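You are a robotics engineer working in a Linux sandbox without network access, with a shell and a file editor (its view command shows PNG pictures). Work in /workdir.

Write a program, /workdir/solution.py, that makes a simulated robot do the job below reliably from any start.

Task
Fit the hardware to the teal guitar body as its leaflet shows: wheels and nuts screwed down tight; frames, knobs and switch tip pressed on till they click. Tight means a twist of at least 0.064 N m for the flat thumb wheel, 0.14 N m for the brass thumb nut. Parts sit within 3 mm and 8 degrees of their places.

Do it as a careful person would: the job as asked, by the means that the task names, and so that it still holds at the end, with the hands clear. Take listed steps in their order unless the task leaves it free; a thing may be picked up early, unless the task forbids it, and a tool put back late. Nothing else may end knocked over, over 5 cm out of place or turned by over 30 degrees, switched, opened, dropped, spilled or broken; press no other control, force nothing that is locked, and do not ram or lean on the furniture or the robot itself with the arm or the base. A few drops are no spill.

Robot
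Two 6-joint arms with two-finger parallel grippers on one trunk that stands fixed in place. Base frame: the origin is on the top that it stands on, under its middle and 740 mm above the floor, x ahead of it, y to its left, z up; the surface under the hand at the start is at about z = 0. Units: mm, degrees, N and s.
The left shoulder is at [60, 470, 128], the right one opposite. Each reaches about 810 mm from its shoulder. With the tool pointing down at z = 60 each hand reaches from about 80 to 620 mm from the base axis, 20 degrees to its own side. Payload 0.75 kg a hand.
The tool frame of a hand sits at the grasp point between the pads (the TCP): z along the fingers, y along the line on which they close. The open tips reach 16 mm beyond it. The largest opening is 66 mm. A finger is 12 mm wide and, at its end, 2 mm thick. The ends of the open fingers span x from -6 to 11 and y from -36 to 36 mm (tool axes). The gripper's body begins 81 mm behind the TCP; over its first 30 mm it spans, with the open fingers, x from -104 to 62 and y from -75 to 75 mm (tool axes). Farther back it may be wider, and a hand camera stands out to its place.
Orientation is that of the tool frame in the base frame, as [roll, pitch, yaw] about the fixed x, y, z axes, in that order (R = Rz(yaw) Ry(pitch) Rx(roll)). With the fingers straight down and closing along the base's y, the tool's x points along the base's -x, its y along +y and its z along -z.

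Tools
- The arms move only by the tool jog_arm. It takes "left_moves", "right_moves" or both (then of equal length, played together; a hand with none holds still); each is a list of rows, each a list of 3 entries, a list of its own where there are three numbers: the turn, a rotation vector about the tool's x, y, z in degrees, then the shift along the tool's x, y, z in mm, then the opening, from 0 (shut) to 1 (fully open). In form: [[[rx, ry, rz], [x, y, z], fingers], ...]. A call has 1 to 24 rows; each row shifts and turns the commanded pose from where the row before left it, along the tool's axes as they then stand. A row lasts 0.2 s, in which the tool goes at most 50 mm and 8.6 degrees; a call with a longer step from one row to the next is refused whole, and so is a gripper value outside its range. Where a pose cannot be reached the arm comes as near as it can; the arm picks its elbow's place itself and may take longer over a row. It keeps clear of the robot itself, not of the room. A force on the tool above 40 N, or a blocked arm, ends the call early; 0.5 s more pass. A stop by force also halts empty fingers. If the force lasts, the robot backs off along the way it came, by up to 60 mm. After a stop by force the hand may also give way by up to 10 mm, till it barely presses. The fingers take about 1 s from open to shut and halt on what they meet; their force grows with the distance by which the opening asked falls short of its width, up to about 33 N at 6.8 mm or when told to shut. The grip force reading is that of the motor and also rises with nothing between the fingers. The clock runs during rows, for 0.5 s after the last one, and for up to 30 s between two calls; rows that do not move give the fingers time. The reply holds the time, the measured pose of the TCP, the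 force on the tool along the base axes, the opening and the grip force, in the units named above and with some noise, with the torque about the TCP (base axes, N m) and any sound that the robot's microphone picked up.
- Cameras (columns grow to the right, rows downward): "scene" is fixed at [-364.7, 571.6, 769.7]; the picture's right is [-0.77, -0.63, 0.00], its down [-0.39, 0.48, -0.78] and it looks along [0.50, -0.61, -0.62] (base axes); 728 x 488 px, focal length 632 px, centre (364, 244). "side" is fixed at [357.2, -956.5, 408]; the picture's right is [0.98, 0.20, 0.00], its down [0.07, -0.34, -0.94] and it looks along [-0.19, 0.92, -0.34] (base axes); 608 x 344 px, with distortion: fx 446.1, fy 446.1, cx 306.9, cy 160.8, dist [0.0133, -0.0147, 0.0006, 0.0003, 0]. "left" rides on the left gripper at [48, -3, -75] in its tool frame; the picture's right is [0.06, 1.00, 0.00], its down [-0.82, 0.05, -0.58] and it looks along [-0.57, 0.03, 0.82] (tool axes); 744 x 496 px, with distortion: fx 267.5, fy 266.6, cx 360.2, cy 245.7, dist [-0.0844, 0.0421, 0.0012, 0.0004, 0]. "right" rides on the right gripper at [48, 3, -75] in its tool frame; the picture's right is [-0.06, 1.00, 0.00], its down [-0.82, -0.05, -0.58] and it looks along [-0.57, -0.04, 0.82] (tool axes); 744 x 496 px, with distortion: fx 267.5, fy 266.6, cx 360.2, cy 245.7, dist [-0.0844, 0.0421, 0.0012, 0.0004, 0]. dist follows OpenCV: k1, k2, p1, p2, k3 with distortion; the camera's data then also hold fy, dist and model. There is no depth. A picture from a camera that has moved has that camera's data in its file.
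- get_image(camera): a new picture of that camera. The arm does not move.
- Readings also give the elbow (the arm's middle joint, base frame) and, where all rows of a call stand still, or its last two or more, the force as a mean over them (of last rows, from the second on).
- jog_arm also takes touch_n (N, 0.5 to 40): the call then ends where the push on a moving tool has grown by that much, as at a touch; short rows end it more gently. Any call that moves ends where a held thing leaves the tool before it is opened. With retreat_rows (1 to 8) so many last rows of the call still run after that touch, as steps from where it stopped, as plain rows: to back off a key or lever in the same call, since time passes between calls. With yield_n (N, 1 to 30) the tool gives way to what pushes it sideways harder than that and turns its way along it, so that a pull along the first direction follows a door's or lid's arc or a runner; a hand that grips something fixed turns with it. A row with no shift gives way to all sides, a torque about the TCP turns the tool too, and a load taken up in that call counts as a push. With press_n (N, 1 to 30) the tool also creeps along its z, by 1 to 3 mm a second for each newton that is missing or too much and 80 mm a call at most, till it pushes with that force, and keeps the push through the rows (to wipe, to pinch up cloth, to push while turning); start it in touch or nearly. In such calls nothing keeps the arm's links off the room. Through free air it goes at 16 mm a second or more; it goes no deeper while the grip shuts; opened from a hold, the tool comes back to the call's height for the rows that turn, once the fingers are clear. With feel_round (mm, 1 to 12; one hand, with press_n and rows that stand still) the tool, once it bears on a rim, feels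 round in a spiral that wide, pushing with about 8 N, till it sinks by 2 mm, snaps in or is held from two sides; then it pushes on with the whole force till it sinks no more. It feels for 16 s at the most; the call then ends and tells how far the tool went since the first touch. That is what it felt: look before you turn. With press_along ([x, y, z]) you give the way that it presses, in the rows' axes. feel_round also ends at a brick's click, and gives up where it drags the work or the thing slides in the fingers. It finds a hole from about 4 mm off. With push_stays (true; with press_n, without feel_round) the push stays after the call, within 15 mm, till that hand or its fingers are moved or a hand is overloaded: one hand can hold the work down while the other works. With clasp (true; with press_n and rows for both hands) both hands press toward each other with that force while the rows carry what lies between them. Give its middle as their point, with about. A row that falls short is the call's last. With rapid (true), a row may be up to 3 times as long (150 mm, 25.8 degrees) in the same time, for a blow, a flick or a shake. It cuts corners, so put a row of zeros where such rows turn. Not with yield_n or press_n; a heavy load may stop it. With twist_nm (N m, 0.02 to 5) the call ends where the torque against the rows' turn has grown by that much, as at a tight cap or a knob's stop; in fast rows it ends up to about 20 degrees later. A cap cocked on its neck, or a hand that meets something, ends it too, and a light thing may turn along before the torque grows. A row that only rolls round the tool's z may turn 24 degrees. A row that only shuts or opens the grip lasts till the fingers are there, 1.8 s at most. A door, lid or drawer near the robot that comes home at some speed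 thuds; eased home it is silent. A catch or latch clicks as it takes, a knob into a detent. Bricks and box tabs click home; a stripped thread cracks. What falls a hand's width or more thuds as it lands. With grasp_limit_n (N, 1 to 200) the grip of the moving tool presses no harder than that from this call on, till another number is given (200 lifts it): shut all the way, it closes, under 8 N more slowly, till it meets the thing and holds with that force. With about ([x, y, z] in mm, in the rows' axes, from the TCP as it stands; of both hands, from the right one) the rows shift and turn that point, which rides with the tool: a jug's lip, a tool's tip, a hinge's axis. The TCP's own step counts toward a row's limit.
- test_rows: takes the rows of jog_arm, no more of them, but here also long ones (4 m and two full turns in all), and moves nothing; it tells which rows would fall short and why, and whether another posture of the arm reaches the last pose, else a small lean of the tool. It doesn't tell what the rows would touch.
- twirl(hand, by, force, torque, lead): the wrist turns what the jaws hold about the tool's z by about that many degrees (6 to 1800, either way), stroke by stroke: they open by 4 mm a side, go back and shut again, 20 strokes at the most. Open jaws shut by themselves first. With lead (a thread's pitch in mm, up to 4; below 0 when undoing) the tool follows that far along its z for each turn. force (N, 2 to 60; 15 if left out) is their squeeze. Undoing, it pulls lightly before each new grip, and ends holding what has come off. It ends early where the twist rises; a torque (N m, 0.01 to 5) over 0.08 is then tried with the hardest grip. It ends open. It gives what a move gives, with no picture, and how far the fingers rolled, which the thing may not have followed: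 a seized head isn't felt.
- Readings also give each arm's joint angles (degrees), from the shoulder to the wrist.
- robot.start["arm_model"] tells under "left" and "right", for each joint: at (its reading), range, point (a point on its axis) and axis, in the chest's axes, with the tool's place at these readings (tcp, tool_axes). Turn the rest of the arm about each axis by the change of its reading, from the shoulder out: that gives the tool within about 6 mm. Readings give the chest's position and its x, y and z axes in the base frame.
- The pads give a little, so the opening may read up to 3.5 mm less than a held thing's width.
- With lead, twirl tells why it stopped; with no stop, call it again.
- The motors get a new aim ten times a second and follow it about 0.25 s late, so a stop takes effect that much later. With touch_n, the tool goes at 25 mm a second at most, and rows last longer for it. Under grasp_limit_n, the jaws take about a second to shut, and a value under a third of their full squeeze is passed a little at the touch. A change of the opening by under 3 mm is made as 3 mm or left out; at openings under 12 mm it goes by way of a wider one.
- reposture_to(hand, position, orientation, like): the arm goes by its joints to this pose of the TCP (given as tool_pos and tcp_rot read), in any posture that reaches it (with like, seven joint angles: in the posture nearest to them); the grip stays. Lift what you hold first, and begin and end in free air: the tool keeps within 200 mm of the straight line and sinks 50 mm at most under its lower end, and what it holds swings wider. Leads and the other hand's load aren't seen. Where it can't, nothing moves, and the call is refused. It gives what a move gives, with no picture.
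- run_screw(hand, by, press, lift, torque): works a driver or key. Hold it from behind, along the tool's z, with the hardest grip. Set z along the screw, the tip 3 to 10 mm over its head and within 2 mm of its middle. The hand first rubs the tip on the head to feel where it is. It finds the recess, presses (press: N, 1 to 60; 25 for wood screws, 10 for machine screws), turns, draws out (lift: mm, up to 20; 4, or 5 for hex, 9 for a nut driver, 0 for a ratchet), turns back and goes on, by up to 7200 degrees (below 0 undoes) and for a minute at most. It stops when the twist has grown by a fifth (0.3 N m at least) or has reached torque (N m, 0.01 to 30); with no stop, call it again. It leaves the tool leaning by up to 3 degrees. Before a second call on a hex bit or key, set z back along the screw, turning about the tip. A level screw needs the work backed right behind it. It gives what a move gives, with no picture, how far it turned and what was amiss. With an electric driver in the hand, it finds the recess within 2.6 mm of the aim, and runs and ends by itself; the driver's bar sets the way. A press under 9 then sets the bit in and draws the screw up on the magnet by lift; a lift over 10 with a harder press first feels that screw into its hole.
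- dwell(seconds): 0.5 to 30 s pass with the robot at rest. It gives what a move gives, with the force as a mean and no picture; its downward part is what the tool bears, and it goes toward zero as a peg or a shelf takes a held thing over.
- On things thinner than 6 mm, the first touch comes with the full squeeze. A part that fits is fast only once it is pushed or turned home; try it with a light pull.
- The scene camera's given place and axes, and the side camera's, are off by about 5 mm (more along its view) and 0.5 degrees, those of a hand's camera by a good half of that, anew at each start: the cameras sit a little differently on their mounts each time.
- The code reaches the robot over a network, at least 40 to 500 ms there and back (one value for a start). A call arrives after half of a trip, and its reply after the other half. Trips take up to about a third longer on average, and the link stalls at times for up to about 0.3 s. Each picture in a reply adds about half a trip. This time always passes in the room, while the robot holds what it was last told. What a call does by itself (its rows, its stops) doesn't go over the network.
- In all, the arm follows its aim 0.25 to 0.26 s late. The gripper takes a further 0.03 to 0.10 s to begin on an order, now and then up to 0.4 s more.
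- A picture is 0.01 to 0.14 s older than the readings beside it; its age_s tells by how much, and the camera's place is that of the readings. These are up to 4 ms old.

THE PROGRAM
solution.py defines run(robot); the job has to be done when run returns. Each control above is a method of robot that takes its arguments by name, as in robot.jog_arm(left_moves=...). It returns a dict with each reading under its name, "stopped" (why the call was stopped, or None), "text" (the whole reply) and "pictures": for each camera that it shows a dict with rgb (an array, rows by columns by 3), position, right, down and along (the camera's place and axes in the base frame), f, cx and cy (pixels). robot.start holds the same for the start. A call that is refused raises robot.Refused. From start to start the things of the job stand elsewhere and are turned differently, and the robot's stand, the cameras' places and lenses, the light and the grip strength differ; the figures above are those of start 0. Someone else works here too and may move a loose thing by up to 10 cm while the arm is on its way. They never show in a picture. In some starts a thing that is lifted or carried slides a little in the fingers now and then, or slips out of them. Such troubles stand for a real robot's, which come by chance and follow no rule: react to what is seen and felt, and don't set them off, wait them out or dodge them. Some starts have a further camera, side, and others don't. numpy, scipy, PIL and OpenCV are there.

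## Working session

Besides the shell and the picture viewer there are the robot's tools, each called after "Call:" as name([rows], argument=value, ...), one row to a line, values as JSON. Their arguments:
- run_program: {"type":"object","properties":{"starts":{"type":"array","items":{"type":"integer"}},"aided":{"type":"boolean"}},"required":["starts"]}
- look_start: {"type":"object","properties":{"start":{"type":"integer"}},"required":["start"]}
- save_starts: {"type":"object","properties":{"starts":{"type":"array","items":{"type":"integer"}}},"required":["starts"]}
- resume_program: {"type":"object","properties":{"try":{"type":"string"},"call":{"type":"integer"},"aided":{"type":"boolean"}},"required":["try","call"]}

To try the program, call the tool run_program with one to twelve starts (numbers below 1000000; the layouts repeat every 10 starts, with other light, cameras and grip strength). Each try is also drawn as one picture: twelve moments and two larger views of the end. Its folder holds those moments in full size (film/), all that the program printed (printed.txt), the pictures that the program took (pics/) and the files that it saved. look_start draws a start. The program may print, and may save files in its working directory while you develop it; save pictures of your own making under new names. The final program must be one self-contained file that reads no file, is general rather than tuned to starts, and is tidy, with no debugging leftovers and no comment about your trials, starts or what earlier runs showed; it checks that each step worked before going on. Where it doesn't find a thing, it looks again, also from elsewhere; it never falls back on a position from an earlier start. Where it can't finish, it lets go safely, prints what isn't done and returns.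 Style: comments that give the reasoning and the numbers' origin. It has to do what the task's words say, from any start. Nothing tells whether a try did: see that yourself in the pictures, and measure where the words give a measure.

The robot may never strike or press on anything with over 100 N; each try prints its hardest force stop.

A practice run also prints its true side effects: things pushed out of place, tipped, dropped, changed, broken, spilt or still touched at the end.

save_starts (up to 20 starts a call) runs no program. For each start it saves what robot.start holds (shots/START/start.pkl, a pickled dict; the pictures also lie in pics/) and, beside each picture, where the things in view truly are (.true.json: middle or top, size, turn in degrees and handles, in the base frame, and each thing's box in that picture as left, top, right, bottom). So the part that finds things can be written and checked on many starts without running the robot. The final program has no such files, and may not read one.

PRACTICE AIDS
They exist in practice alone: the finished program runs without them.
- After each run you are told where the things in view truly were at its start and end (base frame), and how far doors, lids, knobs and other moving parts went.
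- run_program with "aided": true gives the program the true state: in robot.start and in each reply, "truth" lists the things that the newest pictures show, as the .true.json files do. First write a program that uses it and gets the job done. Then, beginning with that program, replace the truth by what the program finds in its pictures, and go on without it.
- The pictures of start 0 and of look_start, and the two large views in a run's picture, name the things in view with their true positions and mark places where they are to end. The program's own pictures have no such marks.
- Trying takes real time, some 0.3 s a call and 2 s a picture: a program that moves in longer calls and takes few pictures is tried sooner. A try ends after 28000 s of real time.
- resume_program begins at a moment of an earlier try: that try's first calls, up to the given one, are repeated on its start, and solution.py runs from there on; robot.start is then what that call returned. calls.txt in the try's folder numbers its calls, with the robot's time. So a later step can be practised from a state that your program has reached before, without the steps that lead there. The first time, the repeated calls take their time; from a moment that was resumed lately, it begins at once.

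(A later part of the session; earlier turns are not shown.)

```bash
cd /workdir && cat src/7_find.py
```

```text
# ---------------------------------------------------------------- finding the parts

class Mosaic:
    """The edges of many pictures, laid into a plan of the bench at any height.

    Only edges that truly lie at that height fall on the same spot in all the pictures.
    """

    CELL, BLUR = 1.5, 1.6
    SLANT = 1.2   # tangent of the steepest slant at which a picture is still used

    def __init__(self, pictures):
        self.pictures = pictures
        eyes = np.array([picture.camera[:3, 3] for picture in pictures])
        self.corner = (eyes[:, :2] - eyes[:, 2:]).min(0).clip((-100, -560), None)
        far = (eyes[:, :2] + eyes[:, 2:]).max(0).clip(None, (720, 560))
        self.size = tuple(((far - self.corner) / self.CELL).astype(int))
        cells = np.stack(np.meshgrid(*[np.arange(2, n, 4) for n in self.size], indexing="ij"), -1)
        points = np.dstack([self.corner + cells * self.CELL, np.full(cells.shape[:2], 15)])
        views = sum(picture.shows(picture.pixels(points)) & self.steep(points - picture.camera[:3, 3])
                    for picture in pictures)
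        self.views = cv2.resize(views.astype(np.float32), self.size[::-1]).clip(1, None)
        edges = []
        for picture, eye in zip(pictures, eyes):
            rays, strength = copy(picture).edge_rays()   # the copy takes its blurred images with it
            steep = self.steep(rays[:, 0])
            edges.append((np.tile(eye, (steep.sum(), 1, 1)), rays[steep, :, :2] / rays[steep, :, 2:],
                          strength[steep]))
        self.eyes, self.slants, self.strengths = map(np.concatenate, zip(*edges))

    def steep(self, rays):
        return norm(rays[..., :2], axis=-1) < -self.SLANT * rays[..., 2]

    def draw(self, points, steps, weights, size):
        """Two planes with the length of the edges in each cell, by their doubled direction angle."""
        cells = np.round(points / self.CELL).astype(int)
        inside = np.all((cells >= 0) & (cells < size), axis=1)
        values = (weights * (steps @ (1, 1j)) ** 2 / (norm(steps, axis=1) + 1e-9))[inside]
        index = np.ravel_multi_index(cells[inside].T, size)
        return [np.bincount(index, part, np.prod(size)).reshape(size).astype(np.float32)
                for part in (values.real, values.imag)]

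    def plan(self, height):
        ends = self.eyes[..., :2] + self.slants * (height - self.eyes[..., 2:]) - self.corner
        planes = self.draw(ends.mean(1), ends[:, 1] - ends[:, 0], self.strengths, self.size)
        planes = [cv2.GaussianBlur(plane / self.views, (0, 0), self.BLUR / self.CELL) for plane in planes]
        return [plane / (np.hypot(*planes) / 0.4).clip(1) for plane in planes]

    def matches(self, shape, rest, period, allowed, count):
        """The poses at which a shape, lying as in rest but shifted and turned, fits the edges best."""
        points, directions = shape.contour(apply(inv(rest), (0, 0, 1e4)), smallest=8)
        points, directions = apply(rest, points), directions @ rest[:3, :3].T
        height = np.percentile(points[:, 2], 60)
        top = np.abs(points[:, 2] - height) < (3.5 if lean(rest) < 0.1 else 9)
        points, directions = points[top], directions[top]
        across = points[:, :2] / np.abs(points[:, :2]).max(0)
        sides = np.eye(4)[np.c_[across, -across].argmax(1)]
        radius = norm(points[:, :2], axis=1).max()
        half, planes, found = int(radius / self.CELL) + 2, self.plan(height), []
        for yaw in np.arange(0, max(period, 1e-3), min(3.5 / radius, 0.26)):
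            at, along = (apply(turn(2, yaw), a)[:, :2] for a in (points, directions))
            pattern = self.draw(at + half * self.CELL, along, 1 / len(at), (2 * half + 1,) * 2)
            score = sum(cv2.filter2D(a, -1, b, borderType=cv2.BORDER_CONSTANT) for a, b in zip(planes, pattern))
            peaks = np.argwhere((score > 0.1) & (score >= 0.9 * cv2.dilate(score, np.ones((5, 5)))))
            peaks = peaks[allowed(self.corner + peaks * self.CELL)]
            # One long edge can outdo a small part, so the two weakest of its four sides count.
            wanted = (along @ (1, 1j)) ** 2
            uv = (peaks[:, None] + at / self.CELL)[..., ::-1]
            each = lookup(planes[0], uv) * wanted.real + lookup(planes[1], uv) * wanted.imag
            merit = np.sort(each @ sides / sides.sum(0).clip(1), axis=1)[:, :2].mean(1)
            found += [(merit[i], self.corner + peaks[i] * self.CELL, yaw) for i in np.argsort(-merit)[:200]]
        chosen = []
        for merit, at, yaw in sorted(found, key=lambda f: -f[0]):
            # A part on its side looks much the same from either end, so both ends get a chance.
            if len(chosen) < count and all(norm(at - other) > 9 or abs(wrap(yaw - turned)) > 0.45 * period > 1.5
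                                           for other, turned in chosen):
                chosen.append((at, yaw))
        return [standing(*at, 0, yaw) @ rest for at, yaw in chosen]


def shown(picture, shape, T):
    """The share of a shape's edges that a picture can show."""
    points = shape.contour(apply(inv(T), picture.camera[:3, 3]))[0]
    seen = apply(inv(picture.camera) @ T, points)
    return np.mean((seen[:, 2] > 15) & picture.shows(picture.project(seen)))


def appraise(pictures, shape, T):
    """Fit a shape in each of the nearest pictures that show it: its pose, mean support and the fits."""
    centre = apply(T, corner_points(shape).mean(0))
    near = sorted(pictures, key=lambda picture: norm(picture.camera[:3, 3] - centre))[:8]
    fits = []
    for picture in [picture for picture in near if shown(picture, shape, T) > 0.75][:4]:
        picture = picture.window(apply(T, corner_points(shape)))
        # Away from the guitar, where the arms were surveyed, a picture's pose is some mm off.
        start = search([picture], shape, [T], grid((5, 1), (5, 1), (0, 1)), keep=1)[0]
        fits.append((picture, fit([picture], shape, start, (2, 2, 0.7, 0.01, 0.01, 0.07), (),
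                                  (3, 2, 1.5), pivot=shift(*centre))))
    if not fits:
        return T, 0.0, []
    weights = np.array([f.support for _, f in fits]) + 1e-3
    step = np.average([to_vector(inv(T) @ f.pose) for _, f in fits], 0, weights ** 4)
    return T @ from_vector(step), weights.mean(), fits


def tint(picture, shape, T):
    """A shape's colour against the wood round it, as logarithms: brightness, and blue over red."""
    rims = corner_points(shape)
    centre = rims.mean(0)
    inside = picture.pixels(apply(T, centre + 0.75 * (rims - centre)))
    around = picture.pixels(apply(T, centre) + along_circle(norm(rims - centre, axis=1).max() + 12, 0)[0])
    rgb, wood = (lookup(picture.fine, uv[picture.shows(uv) | ~picture.shows(uv).any()]) + 3
                 for uv in (inside, around))
    rgb = np.log(rgb / np.median(wood, 0))
    return np.percentile(rgb.mean(1), 35), np.median(rgb[:, 2] - rgb[:, 0])


def colour_gap(kind, fits):
    """How unlike the kind a fitted thing looks."""
    if kind.shape is PICKUP:
        # Glare can make a black cover bright, but never over half as bright as its steel poles.
        poles = np.array([points.mean(0) for points, _ in PICKUP.marks])
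        cover, steel = ([np.median(lookup(picture.fine, picture.pixels(apply(f.pose, points)))) + 3
                         for picture, f in fits] for points in (poles * (0, 1, 1), poles))
        return float((np.mean(np.divide(cover, steel)) > 0.7) != (kind is SILVER_PICKUP))
    tints = np.array([tint(picture, kind.shape, f.pose) for picture, f in fits])
    if kind is SWITCH_TIP:
        # Cream lies between the wood (0 to 0.06) and steel (over 0.4).
        return 3 * abs(np.median(tints[:, 1]) - kind.colour[1]) + (tints[:, 0].max() < 0.15)
    # Glare bleaches brass, so the yellowest view counts.
    return (0.3 * abs(tints[:, 0].mean().clip(BLACK[0], SILVER[0]) - kind.colour[0])
            + abs(tints[:, 1].min().clip(-0.3, 0.4) - np.clip(kind.colour[1], -0.3, 0.4)))


def rests(kind, odd):
    """The ways in which a part may lie: its pose, the turn after which it looks the same, its floor.

    The odd ones are on the guitar, turned over, and half on a rack's edge.
    """
    usual, period = np.eye(4), 0 if kind.spins == ROUND else 2 * np.pi / kind.spins
    if kind is SWITCH_TIP:
        usual, period = lying(kind), 2 * np.pi
    if not odd:
        return [(shift(z=z) @ usual, period, min(z, BOARD)) for z in {0, BOARD, BOARD + kind.perch}]
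    # A small part may also come to lie on the frames and the pickguard, or on the pickups and the tailpiece.
    tops = BODY_HEIGHT + np.array((0, 10, 16) if kind.spins == ROUND else (0,))
    ways = [(shift(z=z) @ usual, period, z) for z in tops]
    if kind.spins == ROUND and kind.height > 5:
        other, period = (np.eye(4), 0) if kind is SWITCH_TIP else (lying(kind), 2 * np.pi)
        ways += [(shift(z=z) @ other, period, z) for z in (0, BOARD, BODY_HEIGHT)]
        for angle in (-20, 20) if kind is SWITCH_TIP else (18, 32):
            tipped = turn(0, angle * DEG) @ usual
            ways.append((shift(z=-underside(kind, tipped)) @ tipped, 2 * np.pi, BOARD))
    return ways


def spot(picture, kind, T, reach, floors):
    """Fit a part that lies within reach of the pose T, in a picture from close by.

    floors are the heights of what it may lie on; with more than one it may also be tilted.
    """
    centre, upright = shift(*middle(kind, T)), lean(T) < 8 * DEG
    if kind.spins < ROUND:
        yaws = np.arange(-0.6 * reach, 0.6 * reach + 1, 2)
    else:
        yaws = [0] if upright or reach < 5 else np.arange(0, 360, 15)
    lifts = np.subtract(floors, underside(kind, T)) if reach > 5 else [0]
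    poses = [shift(z=z) @ centre @ turn(2, yaw * DEG) @ inv(centre) @ T for yaw in yaws for z in lifts]
    spin = 1e-4 if kind.spins == ROUND and upright else 0.1

    def refit(start, tilt):
        return fit([picture], kind.shape, start, (4, 4, 1.2, tilt, tilt, spin), pivot=shift(*middle(kind, start)))

    starts = search([picture], kind.shape, poses, grid((reach, 0.8), (reach, 0.8), (0, 1)), keep=5)
    best = max((refit(start, 0.01) for start in starts), key=lambda f: f.support)
    if len(floors) > 1 and best.support < 0.75:
        tilted = max((refit(refit(start, 0.2).pose, 0.2) for start in starts), key=lambda f: f.support)
        return tilted if tilted.support > best.support + 0.15 else best
    return best


def squared(kind, grip):
    """A part's pose in the tool's axes once the jaws have squared it up and centred it."""
    centre, axis = apply(grip, (0, 0, kind.grip)), grip[:3, 2]
    across = grip[:3, 0] * np.sign(grip[1, 0]) if kind.spins < ROUND else (0, 1, 0) - axis[1] * axis
    righting = Rotation.align_vectors([(0, 1, 0)], [across])[0].as_matrix()
    return pose(righting, centre * (1, 0, 1)) @ shift(*-centre) @ grip


def spot_in_hand(pictures, kind, grip):
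    """Fit a held part, in the tool's axes.  It can only slide down, or turn about the closing line."""
    down = -pictures[-1].tool[2, :3]
    pads = shift(*PAD) @ turn(1, np.arctan2(down[0], down[2]))
    pictures = [copy(picture) for picture in pictures]
    for picture in pictures:
        picture.camera = picture.arm.mount
    spread = np.array([0.7, 0.3, 1.6, 0.015, 0.03, 0.1 if kind is PICKGUARD else 0.015])
    near = fit(pictures, kind.shape, grip, spread, pivot=pads)
    if near.support < 0.9:
        poses = [pads @ turn(1, a * DEG) @ inv(pads) @ grip for a in range(-24, 25, 4)]
        far = max((fit(pictures, kind.shape, T, spread * (2, 1, 1, 1, 3, 1), pivot=pads)
                   for T in search(pictures, kind.shape, poses, grid((9, 0.7), (0, 1), (9, 0.7)))),
                  key=lambda f: f.support)
        if far.support > near.support + 0.15:
            return far
    return near


def spot_seated(picture, step, place, others):
    """Fit a part at its place: home, or caught higher up, level or tipped."""
    kind, heights = step.kind, np.arange(0, step.entry - step.seat + 2, 3)
    home = fit([picture], kind.shape, place, (1, 1, 2, 0.04, 0.04, 0.03), others)
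    if home.support > 0.9 * kind.clarity:
        return home
    angles = (-16, -8, 8, 16) if kind.height < kind.width else ()   # a tall part would have toppled
    tips = [np.eye(4)] + [turn(axis, angle * DEG) for axis in (0, 1) for angle in angles]
    poses = [shift(z=z) @ place @ tip for z in heights for tip in tips]
    caught = max((fit([picture], kind.shape, T, (2, 2, 2, 0.1, 0.1, 0.05), others)
                  for T in search([picture], kind.shape, poses, grid((4, 1), (4, 1), (0, 1)), keep=5)),
                 key=lambda f: f.support)
    return caught if caught.support > home.support + 0.15 else home


def spot_body(picture, body, fitted, others, reach=0):
    """Fit the body near a pose.  fitted are the parts on it, in its axes; others may hide some of it."""
    # From close by little of the outline shows, and that alone would let the fit slide along it.
    whole, starts = Assembly(BODY, fitted), [body]
    if reach:
        starts += search([picture], whole, [body @ turn(2, a * DEG) for a in range(-4, 5)],
                         grid((reach, 1), (reach, 1), (0, 1)), blur=1.5, keep=2)
    return max((fit([picture], whole, T, (3, 3, 2, 0.01, 0.01, 0.02), others, (5, 3, 2, 1.5))
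                for T in starts), key=lambda f: f.support)


def spot_body_roughly(picture, start, others=()):
    return fit([picture], BODY, start, [10] * 3 + [0.07] * 3, others, (16, 12, 8, 5, 3, 2, 1.5))


def disc(radius, at):
    return along_circle(radius, 0, at)[0][:, :2]


class Part:
    def __init__(self, kind, pose):
        self.kind, self.pose = kind, pose


class Bench:
    """What is known to be where."""

    def __init__(self, arms, body):
        self.body, self.loose, self.done, self.racks = body, [], [], {}
        self.doubted = []   # the parts that seemed to be somewhere from afar, but not from close by
        # Till the leaflet has been found, all the bench behind the guitar is left alone.
        self.card, self.card_margin = standing(*apply(body, (175, 60, 0))[:2], 0), 90
        octagon = 110 * np.c_[np.cos((np.arange(8) + 0.5) * np.pi / 4), np.sin((np.arange(8) + 0.5) * np.pi / 4)]
        # The robot's trunk and the arms' feet, and the other jobs that lie left and right of this one.
        self.fixtures = [(75, disc(48, (0, 0))), (500, disc(30, (-15, 0))),
                         (40, rectangle(1000, 400, (300, 675))), (300, rectangle(300, 400, (660, 700))),
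                         (100, rectangle(1000, 300, (300, -750)))]
        for arm in arms:
            self.fixtures += [(14, octagon + arm.shoulder[:2]), (300, disc(66, arm.shoulder[:2]))]

    def seat(self, step, body=None):
        return (self.body if body is None else body) @ standing(*step.at, step.seat, step.yaw)

    def fitted(self, body=None, without=None):
        return [(step.kind.shape, self.seat(step, body)) for step in self.done if step is not without]

    def spare(self, kind):
        return [part for part in self.loose if part.kind is kind]

    def doubts(self, kind, T):
        return sum(part.kind is kind and norm(middle(kind, T) - middle(kind, part.pose)) < 10
                   for part in self.doubted)

    def slab(self):
        return BODY_HEIGHT, apply(self.body, body_outline(6)[0])[:, :2]

    def terrain(self, without=None, racks=True):
        things = [(BODY, self.body)] + self.fitted()
        things += [(part.kind.shape, part.pose) for part in self.loose if part is not without]
        things += [(rack if racks else Shape(rack.solids[:1]), T) for rack, T in self.racks.items()]
        found = [column for thing in things for column in columns(*thing)]
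        found.append(self.slab())
        # The leaflet leans back as a staircase; behind it stands the wall.
        for depth in range(0, 160, 10):
            strip = rectangle(200 - depth, CARD_WIDTH + 2 * self.card_margin, (100 + depth / 2, 0))
            found.append(((depth + 15) * np.tan(CARD_SLOPE), apply(self.card, np.c_[strip, np.zeros(4)])[:, :2]))
        found.append((500, rectangle(400, 1800, (self.card[0, 3] + 360, 0))))
        return Terrain(self.fixtures + found)

    def find_card(self, pictures):
        starts = [self.card @ turn(2, yaw * DEG) @ turn(1, -CARD_SLOPE) for yaw in np.arange(-9, 10, 1.5)]
        best = max((fit(pictures, CARD, T, (20, 20, 2, 0.003, 0.003, 0.1), pivot=shift(*T[:3, 3]), reaches=(8, 5, 3, 2))
                    for T in search(pictures, CARD, starts, grid((75, 3), (120, 3), (0, 1)), blur=2.5)),
                   key=lambda f: f.support)
        if best.support > 0.35:
            self.card, self.card_margin = standing(*best.pose[:2, 3], 0, heading(best.pose)), 10

    def floors(self, part):
        """The heights at which a part may lie: at a rack it may be beside it, on its board or perched."""
        floor, terrain = underside(part.kind, part.pose), self.terrain(without=part, racks=False)
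        rims = apply(part.pose, corner_points(part.kind.shape))
        heights = [z for z in {0, BOARD, BOARD + part.kind.perch}
                   if terrain.at(terrain.offers(min(z, BOARD)), rims).any() and abs(z - floor) < 9]
        return heights or [floor]

    def missing(self, kind):
        return sum(step.kind is kind and step not in self.done for step in STEPS) - len(self.spare(kind))

    def find_parts(self, pictures):
        """Find the racks in the pictures, and add the missing parts that they show to the loose ones."""
        if not pictures:
            return
        for part in list(self.loose):
            # One that someone has moved, or that a finger has pushed aside, is found anew.
            _, support, fits = appraise(pictures, part.kind.shape, part.pose)
            if len(fits) > 2 and support < 0.55 * part.kind.clarity:
                note('   gone', part.kind.name, fmt(part.pose), round(support / part.kind.clarity, 2))   #D
                self.loose.remove(part)
        mosaic = Mosaic(pictures)
        for rack in (WHEEL_RACK, RING_RACK):
            self.find_rack(rack, mosaic)
        for odd in (False, True):
            for kind in KINDS:
                if self.missing(kind) > 0:
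                    self.find_kind(kind, mosaic, odd)

    def find_rack(self, rack, mosaic):
        terrain = self.terrain(racks=False)
        for T in mosaic.matches(rack, np.eye(4), np.pi, lambda at: terrain.at(terrain.heights, at) < 25, 2):
            T, support, fits = appraise(mosaic.pictures, rack, T)
            note('   rack', fmt(T), round(support, 2), len(fits))   #D
            if support > 0.62 and np.median(terrain.at(terrain.near, apply(T, rack.solids[0].top[0]))) < 10:
                self.racks[rack] = standing(*T[:2, 3], 0, heading(T))
                return

    def known(self):
        """A height map of the posts and the known parts, grown by 5 mm: no other part can be in them."""
        things = [(BODY, self.body)] + self.fitted() + [(part.kind.shape, part.pose) for part in self.loose]
        parts = Terrain([column for thing in things for column in columns(*thing)])
        return parts.grown(parts.heights, 5)

    def find_kind(self, kind, mosaic, odd):
        terrain, known, found = self.terrain(racks=False), self.known(), []
        for rest, period, floor in rests(kind, odd):
            # A part may be on a rack that has not been found.
            ground = Terrain([self.slab()]) if floor == BODY_HEIGHT else terrain
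            allowed = ground.offers(0 if floor == BOARD and len(self.racks) < 2 else floor)
            allowed &= known < floor + 3.5   # a part may lie on something as flat as the switch ring
            count = 14 if kind is SWITCH_TIP and not odd else 6   # the tip has few edges to stand out by
            for T in mosaic.matches(kind.shape, rest, period, lambda at: terrain.at(allowed, at), count):
                T, support, fits = appraise(mosaic.pictures, kind.shape, T)
                # From afar a true part has three quarters of its clarity or more, other things about 0.6.
                merit = support / kind.clarity - 0.2 * max(self.doubts(kind, T) - 1, 0)
                if merit > 0.68:
                    gap = colour_gap(kind, fits) if floor < BODY_HEIGHT else 0
                    # At a wrong height the pictures disagree about where it is.
                    scatter = norm(np.std([middle(kind, f.pose) for _, f in fits], 0))
                    note('   cand', kind.name, fmt(T), round(merit, 2), round(gap, 2), round(scatter, 1), len(fits))   #D
                    found += [(merit - gap / 2 - scatter / 20, T)] if gap < 0.55 else []
        for _, T in sorted(found, key=lambda f: -f[0]):
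            rims = apply(T, corner_points(kind.shape))
            inside = terrain.at(known, np.vstack([rims.mean(0), rims])) > rims[:, 2].min() + 4.5
            if self.missing(kind) > 0 and inside.mean() < 0.5 and not inside[0]:
                self.loose.append(Part(kind, T))
                known = self.known()
```

```bash
cd /workdir && sed -n 1,290p src/8_job.py
```

```text
# ---------------------------------------------------------------- the job

# Body points, camera yaws and distances for the survey; each arm looks at its own half.
SURVEY_VIEWS = {
    "right": [((0, -40), 45, 260), ((0, -70), 100, 200), ((-70, -60), 0, 190), ((30, -60), 60, 165),
              ((-80, -90), 130, 165)],
    "left": [((0, 110), -45, 260), ((0, 90), -100, 200), ((-60, 110), 0, 190), ((50, 120), -60, 165),
             ((-60, 100), -130, 165)]}
ASTRAY = 5.0          # a hand that is this far to the side of its aim has slid off the post
STROKE = 160 * DEG    # the last joint turns this far each way, 20 degrees short of its stops
# The twist reading holds up to 0.14 N m of friction; beyond that, these are 1.6 times what is asked or more.
TIGHT = {THUMB_WHEEL: 0.30, THUMB_NUT: 0.36}


def level(T):
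    return standing(*T[:2, 3], BODY_HEIGHT, heading(T))


def over_seat(step, height):
    """The pose, in the body's axes, of a step's part with its underside at this height."""
    return standing(*step.at, height, step.yaw)


class Job:
    def __init__(self, robot):
        self.robot, self.bench = robot, None
        self.arms = [Arm(robot, side) for side in ("right", "left")]
        self.arm = self.arms[0]   # the one at work
        self.body = None          # the body's pose in its last picture
        # The kind of part that it holds, that part's pose in the tool's axes and its width between the jaws.
        self.held = self.grip = self.span = None
        self.offers = 0           # how often the part has been brought to its place in this grip
        self.placed = False       # whether the present step's part is on its post or in its cavity
        self.thread = None        # the angle that a part which has caught its thread has yet to turn
        self.lost = None          # the point at which a part went missing, till it is looked for

    # -------- getting about and looking

    def go(self, arm, T):
        """Travel with one arm, after the other has made way."""
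        terrain = self.bench.terrain()
        if arm is not self.arm:
            travel(self.arm, terrain, parking(self.arm))
        self.arm = arm
        load = apply(self.grip, corner_points(self.held.shape)) if self.held else np.zeros((0, 3))
        travel(arm, terrain, T, load)

    def view(self, arm, point, distance, yaw=0.0, pitch=0.0):
        """A list with a picture of the point, which is empty if the arm cannot get to see it."""
        if not self.held:
            arm.opening = FULL_OPENING
        try:
            if arm is not self.arm:
                self.go(self.arm, parking(self.arm))
            self.go(arm, viewpoint(arm, self.bench.terrain(), np.array(point, float), distance, yaw, pitch))
        except NoWay:
            return []
        return [arm.look()]

    def survey(self):
        """Find the cameras' mounts, the body, the joints' offsets and the leaflet."""
        for arm in self.arms:
            self.arm, arm.offsets = arm, np.zeros(6)
            first = find_mount(arm.snap(), arm.told_mount, arm.width)
            arm.follow([parking(arm)])
            second = find_mount(arm.snap(), arm.told_mount, arm.width)
            arm.mount, support = max(first, second, key=lambda found: found[1])
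            note(arm.side, 'mount', round(first[1], 2), round(second[1], 2), fv(inv(first[0]) @ second[0]))   #D
            if support < 0.4:
                raise Trouble(f"the {arm.side} hand's camera does not show its fingers")
        survey = Survey(self.arms, search_body(Picture(self.robot.get_image(camera="scene")["pictures"]["scene"])))
        self.bench = Bench(self.arms, survey.body)
        card_views = []
        for arm in self.arms:
            sights = 0
            for at, yaw, distance in SURVEY_VIEWS[arm.side] * 2:
                for picture in self.view(arm, apply(survey.body, (*at, 0)), distance, yaw * DEG):
                    found = spot_body_roughly(picture, survey.body if sights else search_body(picture))
                    if found.support > 0.7:
                        survey.add(arm, picture, found)
                        self.bench.body, sights = level(survey.body), sights + 1
                    else: note('survey', arm.side, fv(inv(survey.body) @ found.pose), round(found.support, 2))   #D
                if sights == len(SURVEY_VIEWS[arm.side]):
                    break
            if sights < 2:
                raise Trouble(f"the {arm.side} hand's camera does not find the guitar")
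            side = np.sign(arm.shoulder[1])
            card_views += self.view(arm, (survey.body[0, 3] + 240, 90 * side, 90), 330, -20 * DEG * side, -35 * DEG)
        for picture in card_views:
            picture.arm.locate(picture)
        self.bench.find_card(card_views)
        note('body', fmt(self.bench.body), 'card', fmt(self.bench.card), [arm.offsets / DEG for arm in self.arms])   #D

    def find_body(self):
        """Look for the body anew, from high over where it was."""
        for yaw in np.array([45, 100, 0]) * DEG * -np.sign(self.arm.shoulder[1]):
            for picture in self.view(self.arm, self.bench.body[:3, 3], 280, yaw):
                start = search_body(picture)
                found = spot_body_roughly(picture, start, self.bench.fitted(start))
                note('find body', fmt(found.pose), round(found.support, 2))   #D
                if found.support > 0.6:
                    self.bench.body = level(found.pose)
                    return

    def scan(self, yaw=0.0, distance=240):
        """Pictures of the bench on both sides of the guitar, and between it and the trunk."""
        pictures = []
        for arm in sorted(self.arms, key=lambda arm: arm is not self.arm):
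            side = np.sign(arm.shoulder[1])
            row = [(x, 305 * side - 25) for x in range(610, 0, -65)]
            for at in row + [(70, 170 * side), (140, 130 * side), (110, 50 * side)]:
                pictures += self.view(arm, (*at, 0), distance, -yaw * side, 15 * DEG)
        return pictures

    def look_around(self, point, radius=50):
        """Pictures from all round a point, with the nearer arm."""
        arm = min(self.arms, key=lambda arm: norm(arm.shoulder - point))
        ring = np.array([(1, 0), (0, 1), (-1, 0), (0, -1), (0, 0)]) * radius + point[:2]
        return [picture for i, at in enumerate(ring)
                for picture in self.view(arm, (*at, 0), 215, (i % 3 - 1) * 30 * DEG, 10 * DEG)]

    def seek(self, kind):
        """Find the missing parts of a kind: first where one was lost, then all over."""
        bench, point = self.bench, self.lost
        searches = [lambda: self.look_around(bench.body[:3, 3], 90) + self.scan(),
                    lambda: self.scan(50 * DEG, 200)]
        if point is not None:
            searches[:0] = [lambda: self.look_around(point), lambda: self.look_around(point, 120)]
        for search_there in searches:
            pictures = search_there()
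            for picture in pictures: keep(picture, 'seek', side=picture.arm.side)   #D
            bench.find_parts(pictures)
            self.lost = None
            note('seek', kind.name, [fmt(part.pose) for part in bench.spare(kind)], truth_of(kind))   #D
            if not bench.missing(kind):
                break
        if not bench.spare(kind):
            raise Stuck("it is nowhere to be seen")

    # -------- taking up and putting down

    def forget(self, part):
        """Have a part looked for anew, where it last was."""
        self.bench.loose.remove(part)
        self.lost = middle(part.kind, part.pose)

    def plan(self, step):
        """The spare part that is easiest to bring to a step's place, and its next transfer."""
        options = [(plan(self.arms, self.bench, part, step), part) for part in self.bench.spare(step.kind)]
        way, part = min(options, key=lambda option: option[0].cost)
        if not np.isfinite(way.cost):
            way = plan_shove(self.arms, self.bench, part)
        if way is None:
            self.forget(part)
            raise Stuck("it lies where no hand can take it")
        note('plan', part.kind.name, way.arm.side, round(way.cost, 1), fmt(part.pose), 'tool', fmt(way.pick @ DOWN), way.purpose, way.purpose != 'fit' and fmt(way.goal) or '')   #D
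        return part, way

    def fetch(self, step):
        """Get a part into a hand that can fit it, with new grips on the way if need be."""
        for _ in range(10):
            if self.lost is not None or not self.bench.spare(step.kind):
                self.seek(step.kind)
            part, way = self.plan(step)
            if not self.grasp(part, way):
                continue
            if way.purpose == "shove":
                self.shove(way)
                continue
            self.arm.move(shift(z=30) @ self.arm.tool, 8)
            self.check_grip()
            if way.purpose == "fit":
                return
            self.put_down([way.goal])
        raise Trouble("it could not be got into a hand")

    def grasp(self, part, way):
        """Shut the fingers on a part; False if a close look calls for a new plan."""
        arm, kind, bench = way.arm, part.kind, self.bench
        part.pose, hold = way.start, inv(way.start) @ way.pick
        arm.opening = way.opening
        self.go(arm, shift(z=PICK_RISE) @ way.pick)
        floors = bench.floors(part)
        # The scan's pictures place a part to 10 mm, this hand's first one to 1 mm.
        for reach in (14, 3):
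            picture = arm.look()
            found = spot(picture, kind, part.pose, reach, floors)
            note('spot', fv(inv(part.pose) @ found.pose), 'z %.1f' % underside(kind, found.pose), round(found.support / kind.clarity, 2), found.count, truth_of(kind, found.pose))   #D
            crop(picture, [(kind.shape, found.pose)], middle(kind, found.pose), 'spot', P=found.pose)   #D
            # A long part that has been moved lengthwise still half matches, and so does one in deep
            # shadow; the latter is found at the same spot again.
            if found.support < (0.55 if bench.doubts(kind, part.pose) else 0.75) * kind.clarity:
                bench.doubted.append(part)
                self.forget(part)
                return False
            turned, part.pose = norm(to_vector(inv(part.pose) @ found.pose)[3:]), found.pose
            if turned > 12 * DEG or not arm.reaches(part.pose @ hold):
                return False
            if reach > 3:
                arm.move(shift(z=22) @ part.pose @ hold)
        # From here on the fingers may move it, so after any trouble it has to be looked for.
        self.forget(part)
        arm.ease(part.pose @ hold)
        note('at grip', arm.miss(part.pose @ hold))   #D
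        self.shut(kind, part.pose, way.span, way.opening if way.purpose == "shove" else way.span + 3)
        note('shut', arm.width, arm.miss(part.pose @ hold))   #D
        self.lost, self.offers = None, 0
        return True

    def shut(self, kind, T, span, widest):
        self.arm.set_fingers(0)
        self.held, self.grip, self.span = kind, squared(kind, inv(self.arm.tool) @ T), span
        self.check_grip()
        if self.arm.width > widest:
            self.let_go()
            raise Trouble("the fingers have caught something else")

    def holding(self):
        """The pads give by up to 3.5 mm; jaws that are closer than that hold nothing."""
        return self.arm.width > max(self.span - 5, self.span / 2)

    def check_grip(self):
        if not self.holding():
            raise Trouble("it is not between the fingers")

    def shove(self, way):
        """Draw a pinched part across the bench, just clear of it, and let it go there."""
        arm, start = self.arm, self.arm.tool
        end = shift(*way.goal[:3, 3] - way.start[:3, 3]) @ start
        arm.follow([shift(z=4) @ start] + arm.line(shift(z=4) @ end, 8, shift(z=4) @ start) + [end], touching=True)
        note('shoved', arm.miss(end), arm.force, arm.width)   #D
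        self.lost = middle(self.held, way.goal)
        self.let_go()

    def see_held(self, pictures):
        """Add a picture to those of the held part, and fit its pose between the fingers in all."""
        self.check_grip()
        pictures.append(self.arm.look())
        found = spot_in_hand(pictures, self.held, self.grip)
        note('in hand', fv(shift(*-PAD) @ found.pose @ inv(self.grip) @ shift(*PAD)), round(found.support, 2), found.count, 'w', self.arm.width)   #D
        return found

    def suiting(self, goals, rise):
        """Of these poses for the held part and all their spins, the one that suits its grip best."""
        kind = self.held
        goals = np.concatenate([spun(kind, goal) for goal in goals])
        cost, _ = effort(self.arm, self.bench.terrain(), kind, goals @ inv(self.grip), kind.width + SHUT_GAP, rise)
        return goals[cost.argmin()] if np.isfinite(cost.min()) else None

    def put_down(self, spots=()):
        """Put the held part on the bench, at one of these spots if the grip allows."""
        arm, kind = self.arm, self.held
        self.grip = self.see_held([]).pose
        goal = self.suiting(spots, PICK_RISE) if spots else None
        if goal is None:
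            free = free_spots(self.bench.terrain(), kind)
            goal = self.suiting(free, PICK_RISE)
        if goal is None:
            # It has turned too far in the fingers to be laid flat, so it is set on its lowest corner.
            hanging = pose((DOWN @ self.grip)[:3, :3])
            goal = self.suiting([shift(*T[:2, 3], -underside(kind, hanging)) @ hanging for T in free], PICK_RISE)
        if goal is None:
            raise Trouble("there is no place to put it down")
        self.go(arm, shift(z=30) @ goal @ inv(self.grip))
        self.grip = self.see_held([]).pose
        for height in (20, 13, 6):
            arm.move(shift(z=height) @ goal @ inv(self.grip))
        sunk = arm.lower(goal @ inv(self.grip), 12)
        note('put down', fmt(goal), 'sunk %.1f' % sunk)   #D
        self.bench.loose.append(Part(kind, shift(*arm.miss(goal @ inv(self.grip))[:2]) @ goal))
        self.let_go()

    def let_go(self):
        arm = self.arm
        arm.relax()
        arm.set_fingers(max(arm.width + 1.5, self.span) + RELEASE_GAP)
        self.held = None
        arm.move(shift(z=35) @ arm.tool, 8)

    # -------- fitting

    def see_place(self, picture, step, seat, hiding, reach=0):
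        """Where a picture shows the pose seat, which is in the body's axes."""
        body = self.body
        found = spot_body(picture, body, self.bench.fitted(np.eye(4)), hiding, reach)
        note('  body', fv(inv(body @ seat) @ found.pose @ seat), round(found.support, 2), found.count)   #D
        if found.support < 0.5:
            crop(picture, [(BODY, found.pose)], found.pose[:3, 3], 'nobody') if 0 else keep(picture, 'nobody', B=body)   #D
```

```bash
cd /workdir && sed -n 290,570p src/8_job.py; cat dev/harness.py dev/all.py
```

```text
            crop(picture, [(BODY, found.pose)], found.pose[:3, 3], 'nobody') if 0 else keep(picture, 'nobody', B=body)   #D
            self.find_body()
            raise Trouble("the guitar is not where it was")
        self.body, self.bench.body = found.pose, level(found.pose)
        if step.kind is not CREAM_FRAME or self.placed:
            return self.body @ seat
        # A frame has to go over its pickup, which has a millimetre of play in its cavity.
        pickup = self.body @ seat @ shift(z=-CAVITY_DEPTH)
        found = fit([picture], PICKUP, pickup, (0.7, 0.7, 0.1, 0.003, 0.003, 0.02), hiding, (3, 2, 1.5))
        note('  pickup', fv(inv(pickup) @ found.pose), round(found.support, 2))   #D
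        return found.pose @ shift(z=CAVITY_DEPTH)

    def align(self, step):
        """Bring the held part over its place; returns its pose when seated.

        Part and place are measured in one picture, so the arm's own errors drop out.
        """
        arm, above = self.arm, step.entry - step.seat
        self.offers += 1
        goal = self.suiting([self.bench.seat(step)], above + HOVERS[0])
        if goal is None or self.offers > 3:
            self.put_down()
            raise Trouble("the grip does not suit the place")
        self.body, seat = self.bench.body, inv(self.bench.body) @ goal
        self.go(arm, shift(z=above + HOVERS[0]) @ goal @ inv(self.grip))
        pictures = []
        for height in HOVERS:
            found = self.see_held(pictures)
            picture, hiding = pictures[-1], [(step.kind.shape, pictures[-1].tool @ found.pose)]
            goal = self.see_place(picture, step, seat, hiding, 12 if height == HOVERS[0] else 0)
            if height in (HOVERS[0], HOVERS[-1]): crop(picture, hiding + [(BODY, self.body)] + self.bench.fitted(self.body), middle(step.kind, hiding[0][1]), 'align', P=hiding[0][1], B=self.body, G=self.grip)   #D
            # A part on a thread has to turn about the hand's own axis.
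            askew = step.finish == "screw" and lean(DOWN @ found.pose) > 5 * DEG
            if found.support < 0.6 * step.kind.clarity or askew or not arm.reaches(goal @ inv(found.pose)):
                self.put_down()
                raise Trouble("it has turned in the fingers")
            if height > HOVERS[-1]:
                arm.move(shift(z=above + HOVERS[len(pictures)]) @ goal @ inv(found.pose))
        self.grip = found.pose
        return goal

    def insert(self, step, goal):
        """Lower the held part onto its post or into its cavity, till it rests."""
        arm, depth = self.arm, step.entry - step.rest
        entry = shift(z=step.entry - step.seat) @ goal @ inv(self.grip)
        deepest = depth + (3 if step.finish == "press" else 5)
        arm.sounds.clear()
        arm.ease(shift(z=3) @ entry, heights=(0,))
        note('hover', arm.miss(entry))   #D
        sunk = arm.lower(entry, deepest)
        # The part's height between the fingers is known to 3 mm, which is all that a nut sinks.
        # A part that is to be pressed need only be well on its way.
        needed = depth / 2 if step.finish == "press" else depth - 3.5
        if sunk < min(needed, 3.5) or (sunk < 1.5 and self.offers > 1):
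            needed += min(sunk, 0)
            arm.feel()
            note('felt', arm.miss(entry), arm.force)   #D
            if norm(arm.miss(entry)[:2]) < ASTRAY:
                sunk = arm.lower(shift(*arm.miss(entry)[:2]) @ entry, deepest)
        note('lowered', arm.miss(entry), 'of %.1f' % depth, truth_of(step.kind, goal))   #D
        self.check_grip()
        beside = norm(arm.miss(entry)[:2]) > ASTRAY or (sunk > deepest and step.finish != "press")
        if sunk < needed or beside:
            raise Trouble("it did not go onto its place")
        self.placed = True

    def regrip(self, step):
        """Take hold of a part on its post, from straight above; on a thread, turned back for a full stroke."""
        arm, kind = self.arm, step.kind
        seat = over_seat(step, step.rest if self.thread is None else step.seat + max(self.thread, 0) / (2 * np.pi))
        hold = shift(z=kind.grip) @ DOWN @ shift(*-PAD)
        # Any wider, the fingers would sweep the frame beside a wheel.
        opening = kind.width + (8 if kind is THUMB_WHEEL else 13)
        if self.held:
            arm.relax()
            arm.set_fingers(opening)
            self.held = None
            arm.roll(-STROKE - arm.q[5], self.grip[0, 3])
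        else:
            self.body, hold = self.bench.body, turn(2, ACROSS) @ hold
            tools, roll = spun(kind, self.body @ seat) @ hold, -STROKE * (step.finish == "screw")
            costs = {arm: strain(arm, tools, 25) + np.abs(arm.angles(tools)[:, 5] - roll) for arm in self.arms}
            arm = min(costs, key=lambda arm: costs[arm].min())
            arm.opening = opening
            self.go(arm, shift(z=25) @ tools[costs[arm].argmin()])
        place = self.see_place(arm.look(), step, seat, [(kind.shape, self.body @ seat)], 6)
        spin = heading(inv(place) @ arm.tool @ inv(hold))
        place = place @ turn(2, spin if kind.spins == ROUND else spin - wrap(spin, np.pi))
        # From the pads' edge, 3 mm off their middle, the fingers walk off the part under load.
        off = apply(inv(place @ hold) @ arm.tool, PAD) - PAD
        note('regrip', off, truth_of(kind, place))   #D
        if np.any(np.abs(off) > (2, 2.5, 2)):
            arm.follow([shift(z=z) @ place @ hold for z in (12, 24, 24, 20) if z > -off[2] - 5])
            arm.ease(place @ hold)
            note('  again', apply(inv(place @ hold) @ arm.tool, PAD) - PAD)   #D
        self.shut(kind, place, kind.width, kind.width + 3)

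    def clicked(self):
        """A catch snaps as it takes and pops as it lets go."""
        sounds = re.findall("snap|click|pop", " ".join(self.arm.sounds))
        return bool(sounds) and sounds[-1] != "pop"

    def press(self, step):
        """Push harder and harder till the part clicks; if it does not, once more in an upright grip."""
        for last_try in (False, True):
            if not self.held:
                self.regrip(step)
            arm, start = self.arm, self.arm.tool
            # From about 28 N on, a part only slides in the fingers.
            for force in range(12, 29, 4):
                if self.clicked() or arm.force[2] > 28:
                    break
                arm.push(shift(z=arm.miss(start)[2]) @ start, force)
                note('push', force, arm.miss(start), arm.force, arm.width, arm.sounds)   #D
            if last_try and not self.clicked():
                self.placed = False
                break
            self.let_go()
            if self.clicked():
                return
        raise Trouble("it did not click")

    def stroke(self, step, angle, **options):
        """Turn the part by up to this angle, with a new grip if need be; False if the twist stops it."""
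        if not self.held or STROKE - self.arm.q[5] < min(angle, 70 * DEG):
            self.regrip(step)
        arm, before = self.arm, self.arm.q[5]
        free = arm.roll(min(angle, STROKE - before), self.grip[0, 3], **options)
        self.thread -= arm.q[5] - before
        self.check_grip()
        return free

    def catch_thread(self, step):
        """Give the part its first turn before letting go of it, and try it with a light pull."""
        if not self.held:
            self.regrip(step)
        arm, before = self.arm, self.arm.q[5]
        arm.roll(STROKE - before, self.grip[0, 3], twist_nm=0.1)
        if arm.tug():
            self.placed = False
            raise Trouble("it has not caught its thread")
        self.thread = (step.rest - step.seat) * 2 * np.pi - (arm.q[5] - before)

    def screw(self, step):
        """Turn a part down its thread, which has a pitch of 1 mm, and tighten it."""
        if self.thread is None:
            self.catch_thread(step)
        # Fast strokes overshoot, so they end 30 degrees before the seat; the twist stop is a guard.
        for _ in range(12):
            if self.thread < 35 * DEG:
                break
            free = self.stroke(step, self.thread - 30 * DEG, twist_nm=0.1)
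            note('stroke left %.0f tw %.2f w %.1f' % (self.thread / DEG, self.arm.twist, self.arm.width), self.arm.force, truth_of(step.kind, self.arm.tool))   #D
            if not free and self.thread < np.pi:
                break
        twists = []   #D
        doubted = False
        for _ in range(150):
            self.stroke(step, 3 * DEG)
            twists.append(round(float(self.arm.twist), 2))   #D
            if self.arm.twist > TIGHT[step.kind]:
                note('tight %.0f' % (self.thread / DEG), twists[-12:], self.arm.width, 'x %.1f' % self.grip[0, 3], truth_of(step.kind, self.arm.tool))   #D
                self.let_go()
                # Long before the seat, the twist may come from a finger that has caught on something.
                if self.thread < 200 * DEG or doubted:
                    return
                doubted = True
        note('not tight', twists)   #D
        self.placed = not self.arm.tug()
        raise Trouble("it does not get tight")

    def examine(self, step):
        """Whether a step's part lies at its place, as seen from up to four sides.

        If not, it is put among the loose parts where it is seen, or else counted as lost.
        """
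        kind, seat, seen = step.kind, over_seat(step, step.seat), []
        for yaw in (None, 70, -70, 0):
            self.body = self.bench.body
            point = middle(kind, self.body @ seat)
            for picture in [self.arm.look()] if yaw is None else self.view(self.arm, point, 150, yaw * DEG):
                place = self.see_place(picture, step, seat, [(kind.shape, self.body @ seat)], 6)
                found = spot_seated(picture, step, place, self.bench.fitted(self.body))
                off = inv(place) @ found.pose
                note('inspect', fv(off), round(found.support / kind.clarity, 2), found.count, truth_of(kind, place))   #D
                crop(picture, [(kind.shape, found.pose)], middle(kind, found.pose), 'done', P=found.pose, B=self.body)   #D
                if found.support > 0.7 * kind.clarity:
                    # A single picture gives the height to 2.5 mm and the tilt to 3 degrees.
                    if norm(off[:2, 3]) < 3 and -4 < off[2, 3] < step.rest - step.seat + 4 and lean(off) < 6 * DEG:
                        return True
                    seen.append(found)
        if seen:
            self.bench.loose.append(Part(kind, max(seen, key=lambda found: found.support).pose))
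        self.lost = None if seen else point
        return False

    def mount(self, step):
        """Carry out a step, or go on with it from where trouble cut it short."""
        note('=====', STEPS.index(step), step.kind.name, self.held and 'held' or '', self.placed and 'placed' or '')   #D
        if not self.placed and self.lost is not None and norm(self.lost[:2] - self.bench.seat(step)[:2, 3]) < 25:
            self.placed = self.examine(step)
        if not self.placed:
            self.thread = None
            if not self.held:
                self.fetch(step)
            self.insert(step, self.align(step))
        if step.finish == "press":
            self.press(step)
        elif step.finish == "screw":
            self.screw(step)
        else:
            if self.held:
                self.let_go()
            self.placed = self.examine(step)
            if not self.placed:
                raise Trouble("it does not sit in its place")
        self.bench.done.append(step)
        self.placed, self.thread, self.lost = False, None, None

    def back_off(self):
        """After trouble, get the hand clear: with its part, if it has one that is not yet in place."""
        arm = self.arm
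        arm.relax()
        if self.held and not self.holding():
            self.placed, self.lost = False, apply(arm.tool, PAD)
        if self.held and (self.placed or not self.holding()):
            self.let_go()
        elif arm.reaches(shift(z=30) @ arm.tool):
            arm.move(shift(z=30) @ arm.tool, 8)

    def persist(self, action, attempts):
        """Do something, again and again if it meets with trouble."""
        used = 0
        while True:
            try:
                if used:
                    self.back_off()
                return action()
            except Trouble as trouble:
                note('TROUBLE', trouble)   #D
                used += trouble.weight
                if used >= attempts:
                    raise

    def withdraw(self):
        """End with empty hands, clear of the work."""
        if self.held:
            self.back_off()
        if self.held:
            self.put_down()
        if self.bench:
            self.go(self.arm, parking(self.arm))

    def run(self):
        steps = list(STEPS)
        try:
            self.persist(self.survey, 3)
            self.persist(lambda: self.bench.find_parts(self.scan()), 3)
            note('missing', [kind.name for kind in KINDS if self.bench.missing(kind)])   #D
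            while steps:
                self.persist(lambda: self.mount(steps[0]), 14)
                steps.pop(0)
        except Trouble as trouble:
            print(f"Stopped at the {steps[0].kind.name}: {trouble}.")
            print("Not fitted:", ", ".join(step.kind.name for step in steps))
        try:
            self.persist(self.withdraw, 3)
        except Trouble as trouble:
            print(f"The hand is not clear: {trouble}.")


def run(robot):
    Job(robot).run()


# ================================================================ DEV ONLY
import pickle, time, traceback, os
np.set_printoptions(precision=2, suppress=True, linewidth=220)
class Spy:
    def __init__(s, robot):
        s._r = robot; s.start = robot.start; s.Refused = robot.Refused; s.log = []; s.n = 0; s.truth = {}; s.notes = open('notes.txt', 'w')
        s.take(robot.start)
    def take(s, r):
        s.last_truth = r.get('truth')
    def __getattr__(s, name):
        f = getattr(s._r, name)
        def g(**k):
            t = time.time()
            try: r = f(**k)
            except s.Refused as e:
                s.n += 1; note('REFUSED', name, e); raise
            s.n += 1
            if name == 'get_image': s.take(r)
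            s.log.append((s.n, name, k, {a: b for a, b in r.items() if a != 'pictures'} if isinstance(r, dict) else r))
            if name != 'get_image' and 'every row is in reach' not in r['text']:
                txt = r['text'] if isinstance(r, dict) else str(r)
                ex = [l for l in txt.split('\n') if l and not l.startswith(('left_', 'right_', 'chest', 'clock', 'stops so far')) and 'joints allow' not in l]
                if ex or r.get('stopped'): note('  <', name if name != 'jog_arm' else '', *(f'{a}={np.round(b, 2) if a != "hand" else b}' for a, b in k.items() if not a.endswith('moves')), short(' | '.join(ex) or str(r.get('stopped'))))
            return r
        return g
SPY = None
def short(t):
    for a, b in (('; the commanded pose is now the measured one', ' [cmd=meas]'), ("; the commanded pose now lies on the row's line, as far along as the tool got", ' [cmd on line]'), ('stopped in row', 'row'), (' (right hand)', ''), (' (left hand)', ''), ('tool went since the first touch', 'went'), ('the force on the tool changed by as much as was asked', 'touch'), ('the torque grew by the amount asked', 'twist'), ('it sank and bears again, or is held from two sides', 'sank')): t = t.replace(a, b)
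    return t[:400]
def note(*a):
    print(f'[{SPY.n}]' if SPY else '', *a, file=SPY.notes if SPY else None, flush=True)
def fmt(T):
    return '(%.1f %.1f %.1f|%.1f %.1f %.1f)' % (*T[:3, 3], *Rotation.from_matrix(T[:3, :3]).as_euler('xyz', degrees=True))
def fv(T):
    v = to_vector(T); return '(%.2f %.2f %.2f|%.2f %.2f %.2f)' % (*v[:3], *(v[3:] / DEG))
def overlay(picture, items, name, zoom=2, crop=None):
    im = (255 * (picture.lens['rgb'] / 255.) ** .7).astype(np.uint8)[:, :, ::-1]
    im = cv2.resize(im, None, fx=zoom, fy=zoom, interpolation=cv2.INTER_CUBIC)
    for k, (shape, T) in enumerate(items):
        pts, _ = visible_edges(picture, shape, T, [it for j, it in enumerate(items) if j != k and hasattr(it[0], 'hides')])
        for u, v in (picture.pixels(apply(T, pts)) + .5) * zoom - .5:
            cv2.circle(im, (int(u * 8), int(v * 8)), 6, [(0, 0, 255), (255, 0, 255), (0, 255, 0), (255, 128, 0)][k % 4], -1, cv2.LINE_AA, 3)
    if crop: im = im[crop[1] * zoom:crop[3] * zoom, crop[0] * zoom:crop[2] * zoom]
    cv2.putText(im, str(name), (4, 16), 0, .55, (0, 255, 255), 1)
    if name: cv2.imwrite(f'o_{SPY.n if SPY else 0:04d}_{name}.jpg', im, [1, 88])
    return im
KEPT = []
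def keep(picture, tag='', **extra):
    KEPT.append(dict(n=SPY.n, tag=tag, data=picture.lens, camera=picture.camera, tool=getattr(picture, 'tool', None), q=getattr(picture, 'q', None), free=np.packbits(picture.free > 0), truth=SPY.last_truth, **extra))
def dev(main):
    def run(robot):
        global SPY
        SPY = Spy(robot); t = time.time(); c = time.process_time()
        try: main(SPY)
        except Exception: note(traceback.format_exc()); print(traceback.format_exc()[-700:])
        finally:
            note('real %.0f cpu %.0f' % (time.time() - t, time.process_time() - c))
            pickle.dump(SPY.log, open('log.pkl', 'wb')); pickle.dump(KEPT, open('kept.pkl', 'wb'))
    return run

def crop(p, items, at, name, size=360, **extra):
    keep(p, name, **extra); r = max(75, 1.25 * np.abs(p.pixels(apply(items[0][1], corner_points(items[0][0]))) - p.pixels(np.array([at]))).max()) if items else 110
    uv = p.pixels(np.array([at]))[0]; z = size / 2 / r
    M = np.array([[z, 0, z * (r - uv[0])], [0, z, z * (r - uv[1])]])
    im = cv2.warpAffine((255 * (p.lens['rgb'] / 255) ** .7).astype(np.uint8)[:, :, ::-1], M, (size, size), flags=cv2.INTER_CUBIC)
    for k, (shape, T) in enumerate(items[:2]):
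        pts, _ = visible_edges(p, shape, T, [it for j, it in enumerate(items) if j != k])
        for u, v in p.pixels(apply(T, pts)) @ M[:, :2].T + M[:, 2]: cv2.circle(im, (int(u * 8), int(v * 8)), 6, [(0, 0, 255), (255, 0, 255)][k], -1, cv2.LINE_AA, 3)
    cv2.putText(im, f'{SPY.n} {name}', (3, 14), 0, .5, (0, 255, 255), 1); cv2.imwrite(f'c_{SPY.n:04d}.jpg', im, [1, 90])
def truth_of(kind, T=None):
    ts = [t for t in SPY.log[-1][3].get('truth') or SPY.last_truth or [] if kind.name.split()[-1] == t['name'].split()[-1]]
    if T is not None: ts = sorted(ts, key=lambda t: norm(np.array(t['centre'][:2]) - T[:2, 3]))[:1]
    return ' '.join(f"T{t['centre'][:2]} yaw {t['yaw']} tilt {t['tilt']} z {t['foot_top_z']}" for t in ts)
def main(robot):
    job = Job(robot)
    try: job.run()
    finally:
        if job.bench: pickle.dump((job.bench.body, [(a.side, a.offsets, a.mount) for a in job.arms]), open('cal.pkl', 'wb'))
run = dev(main)
```

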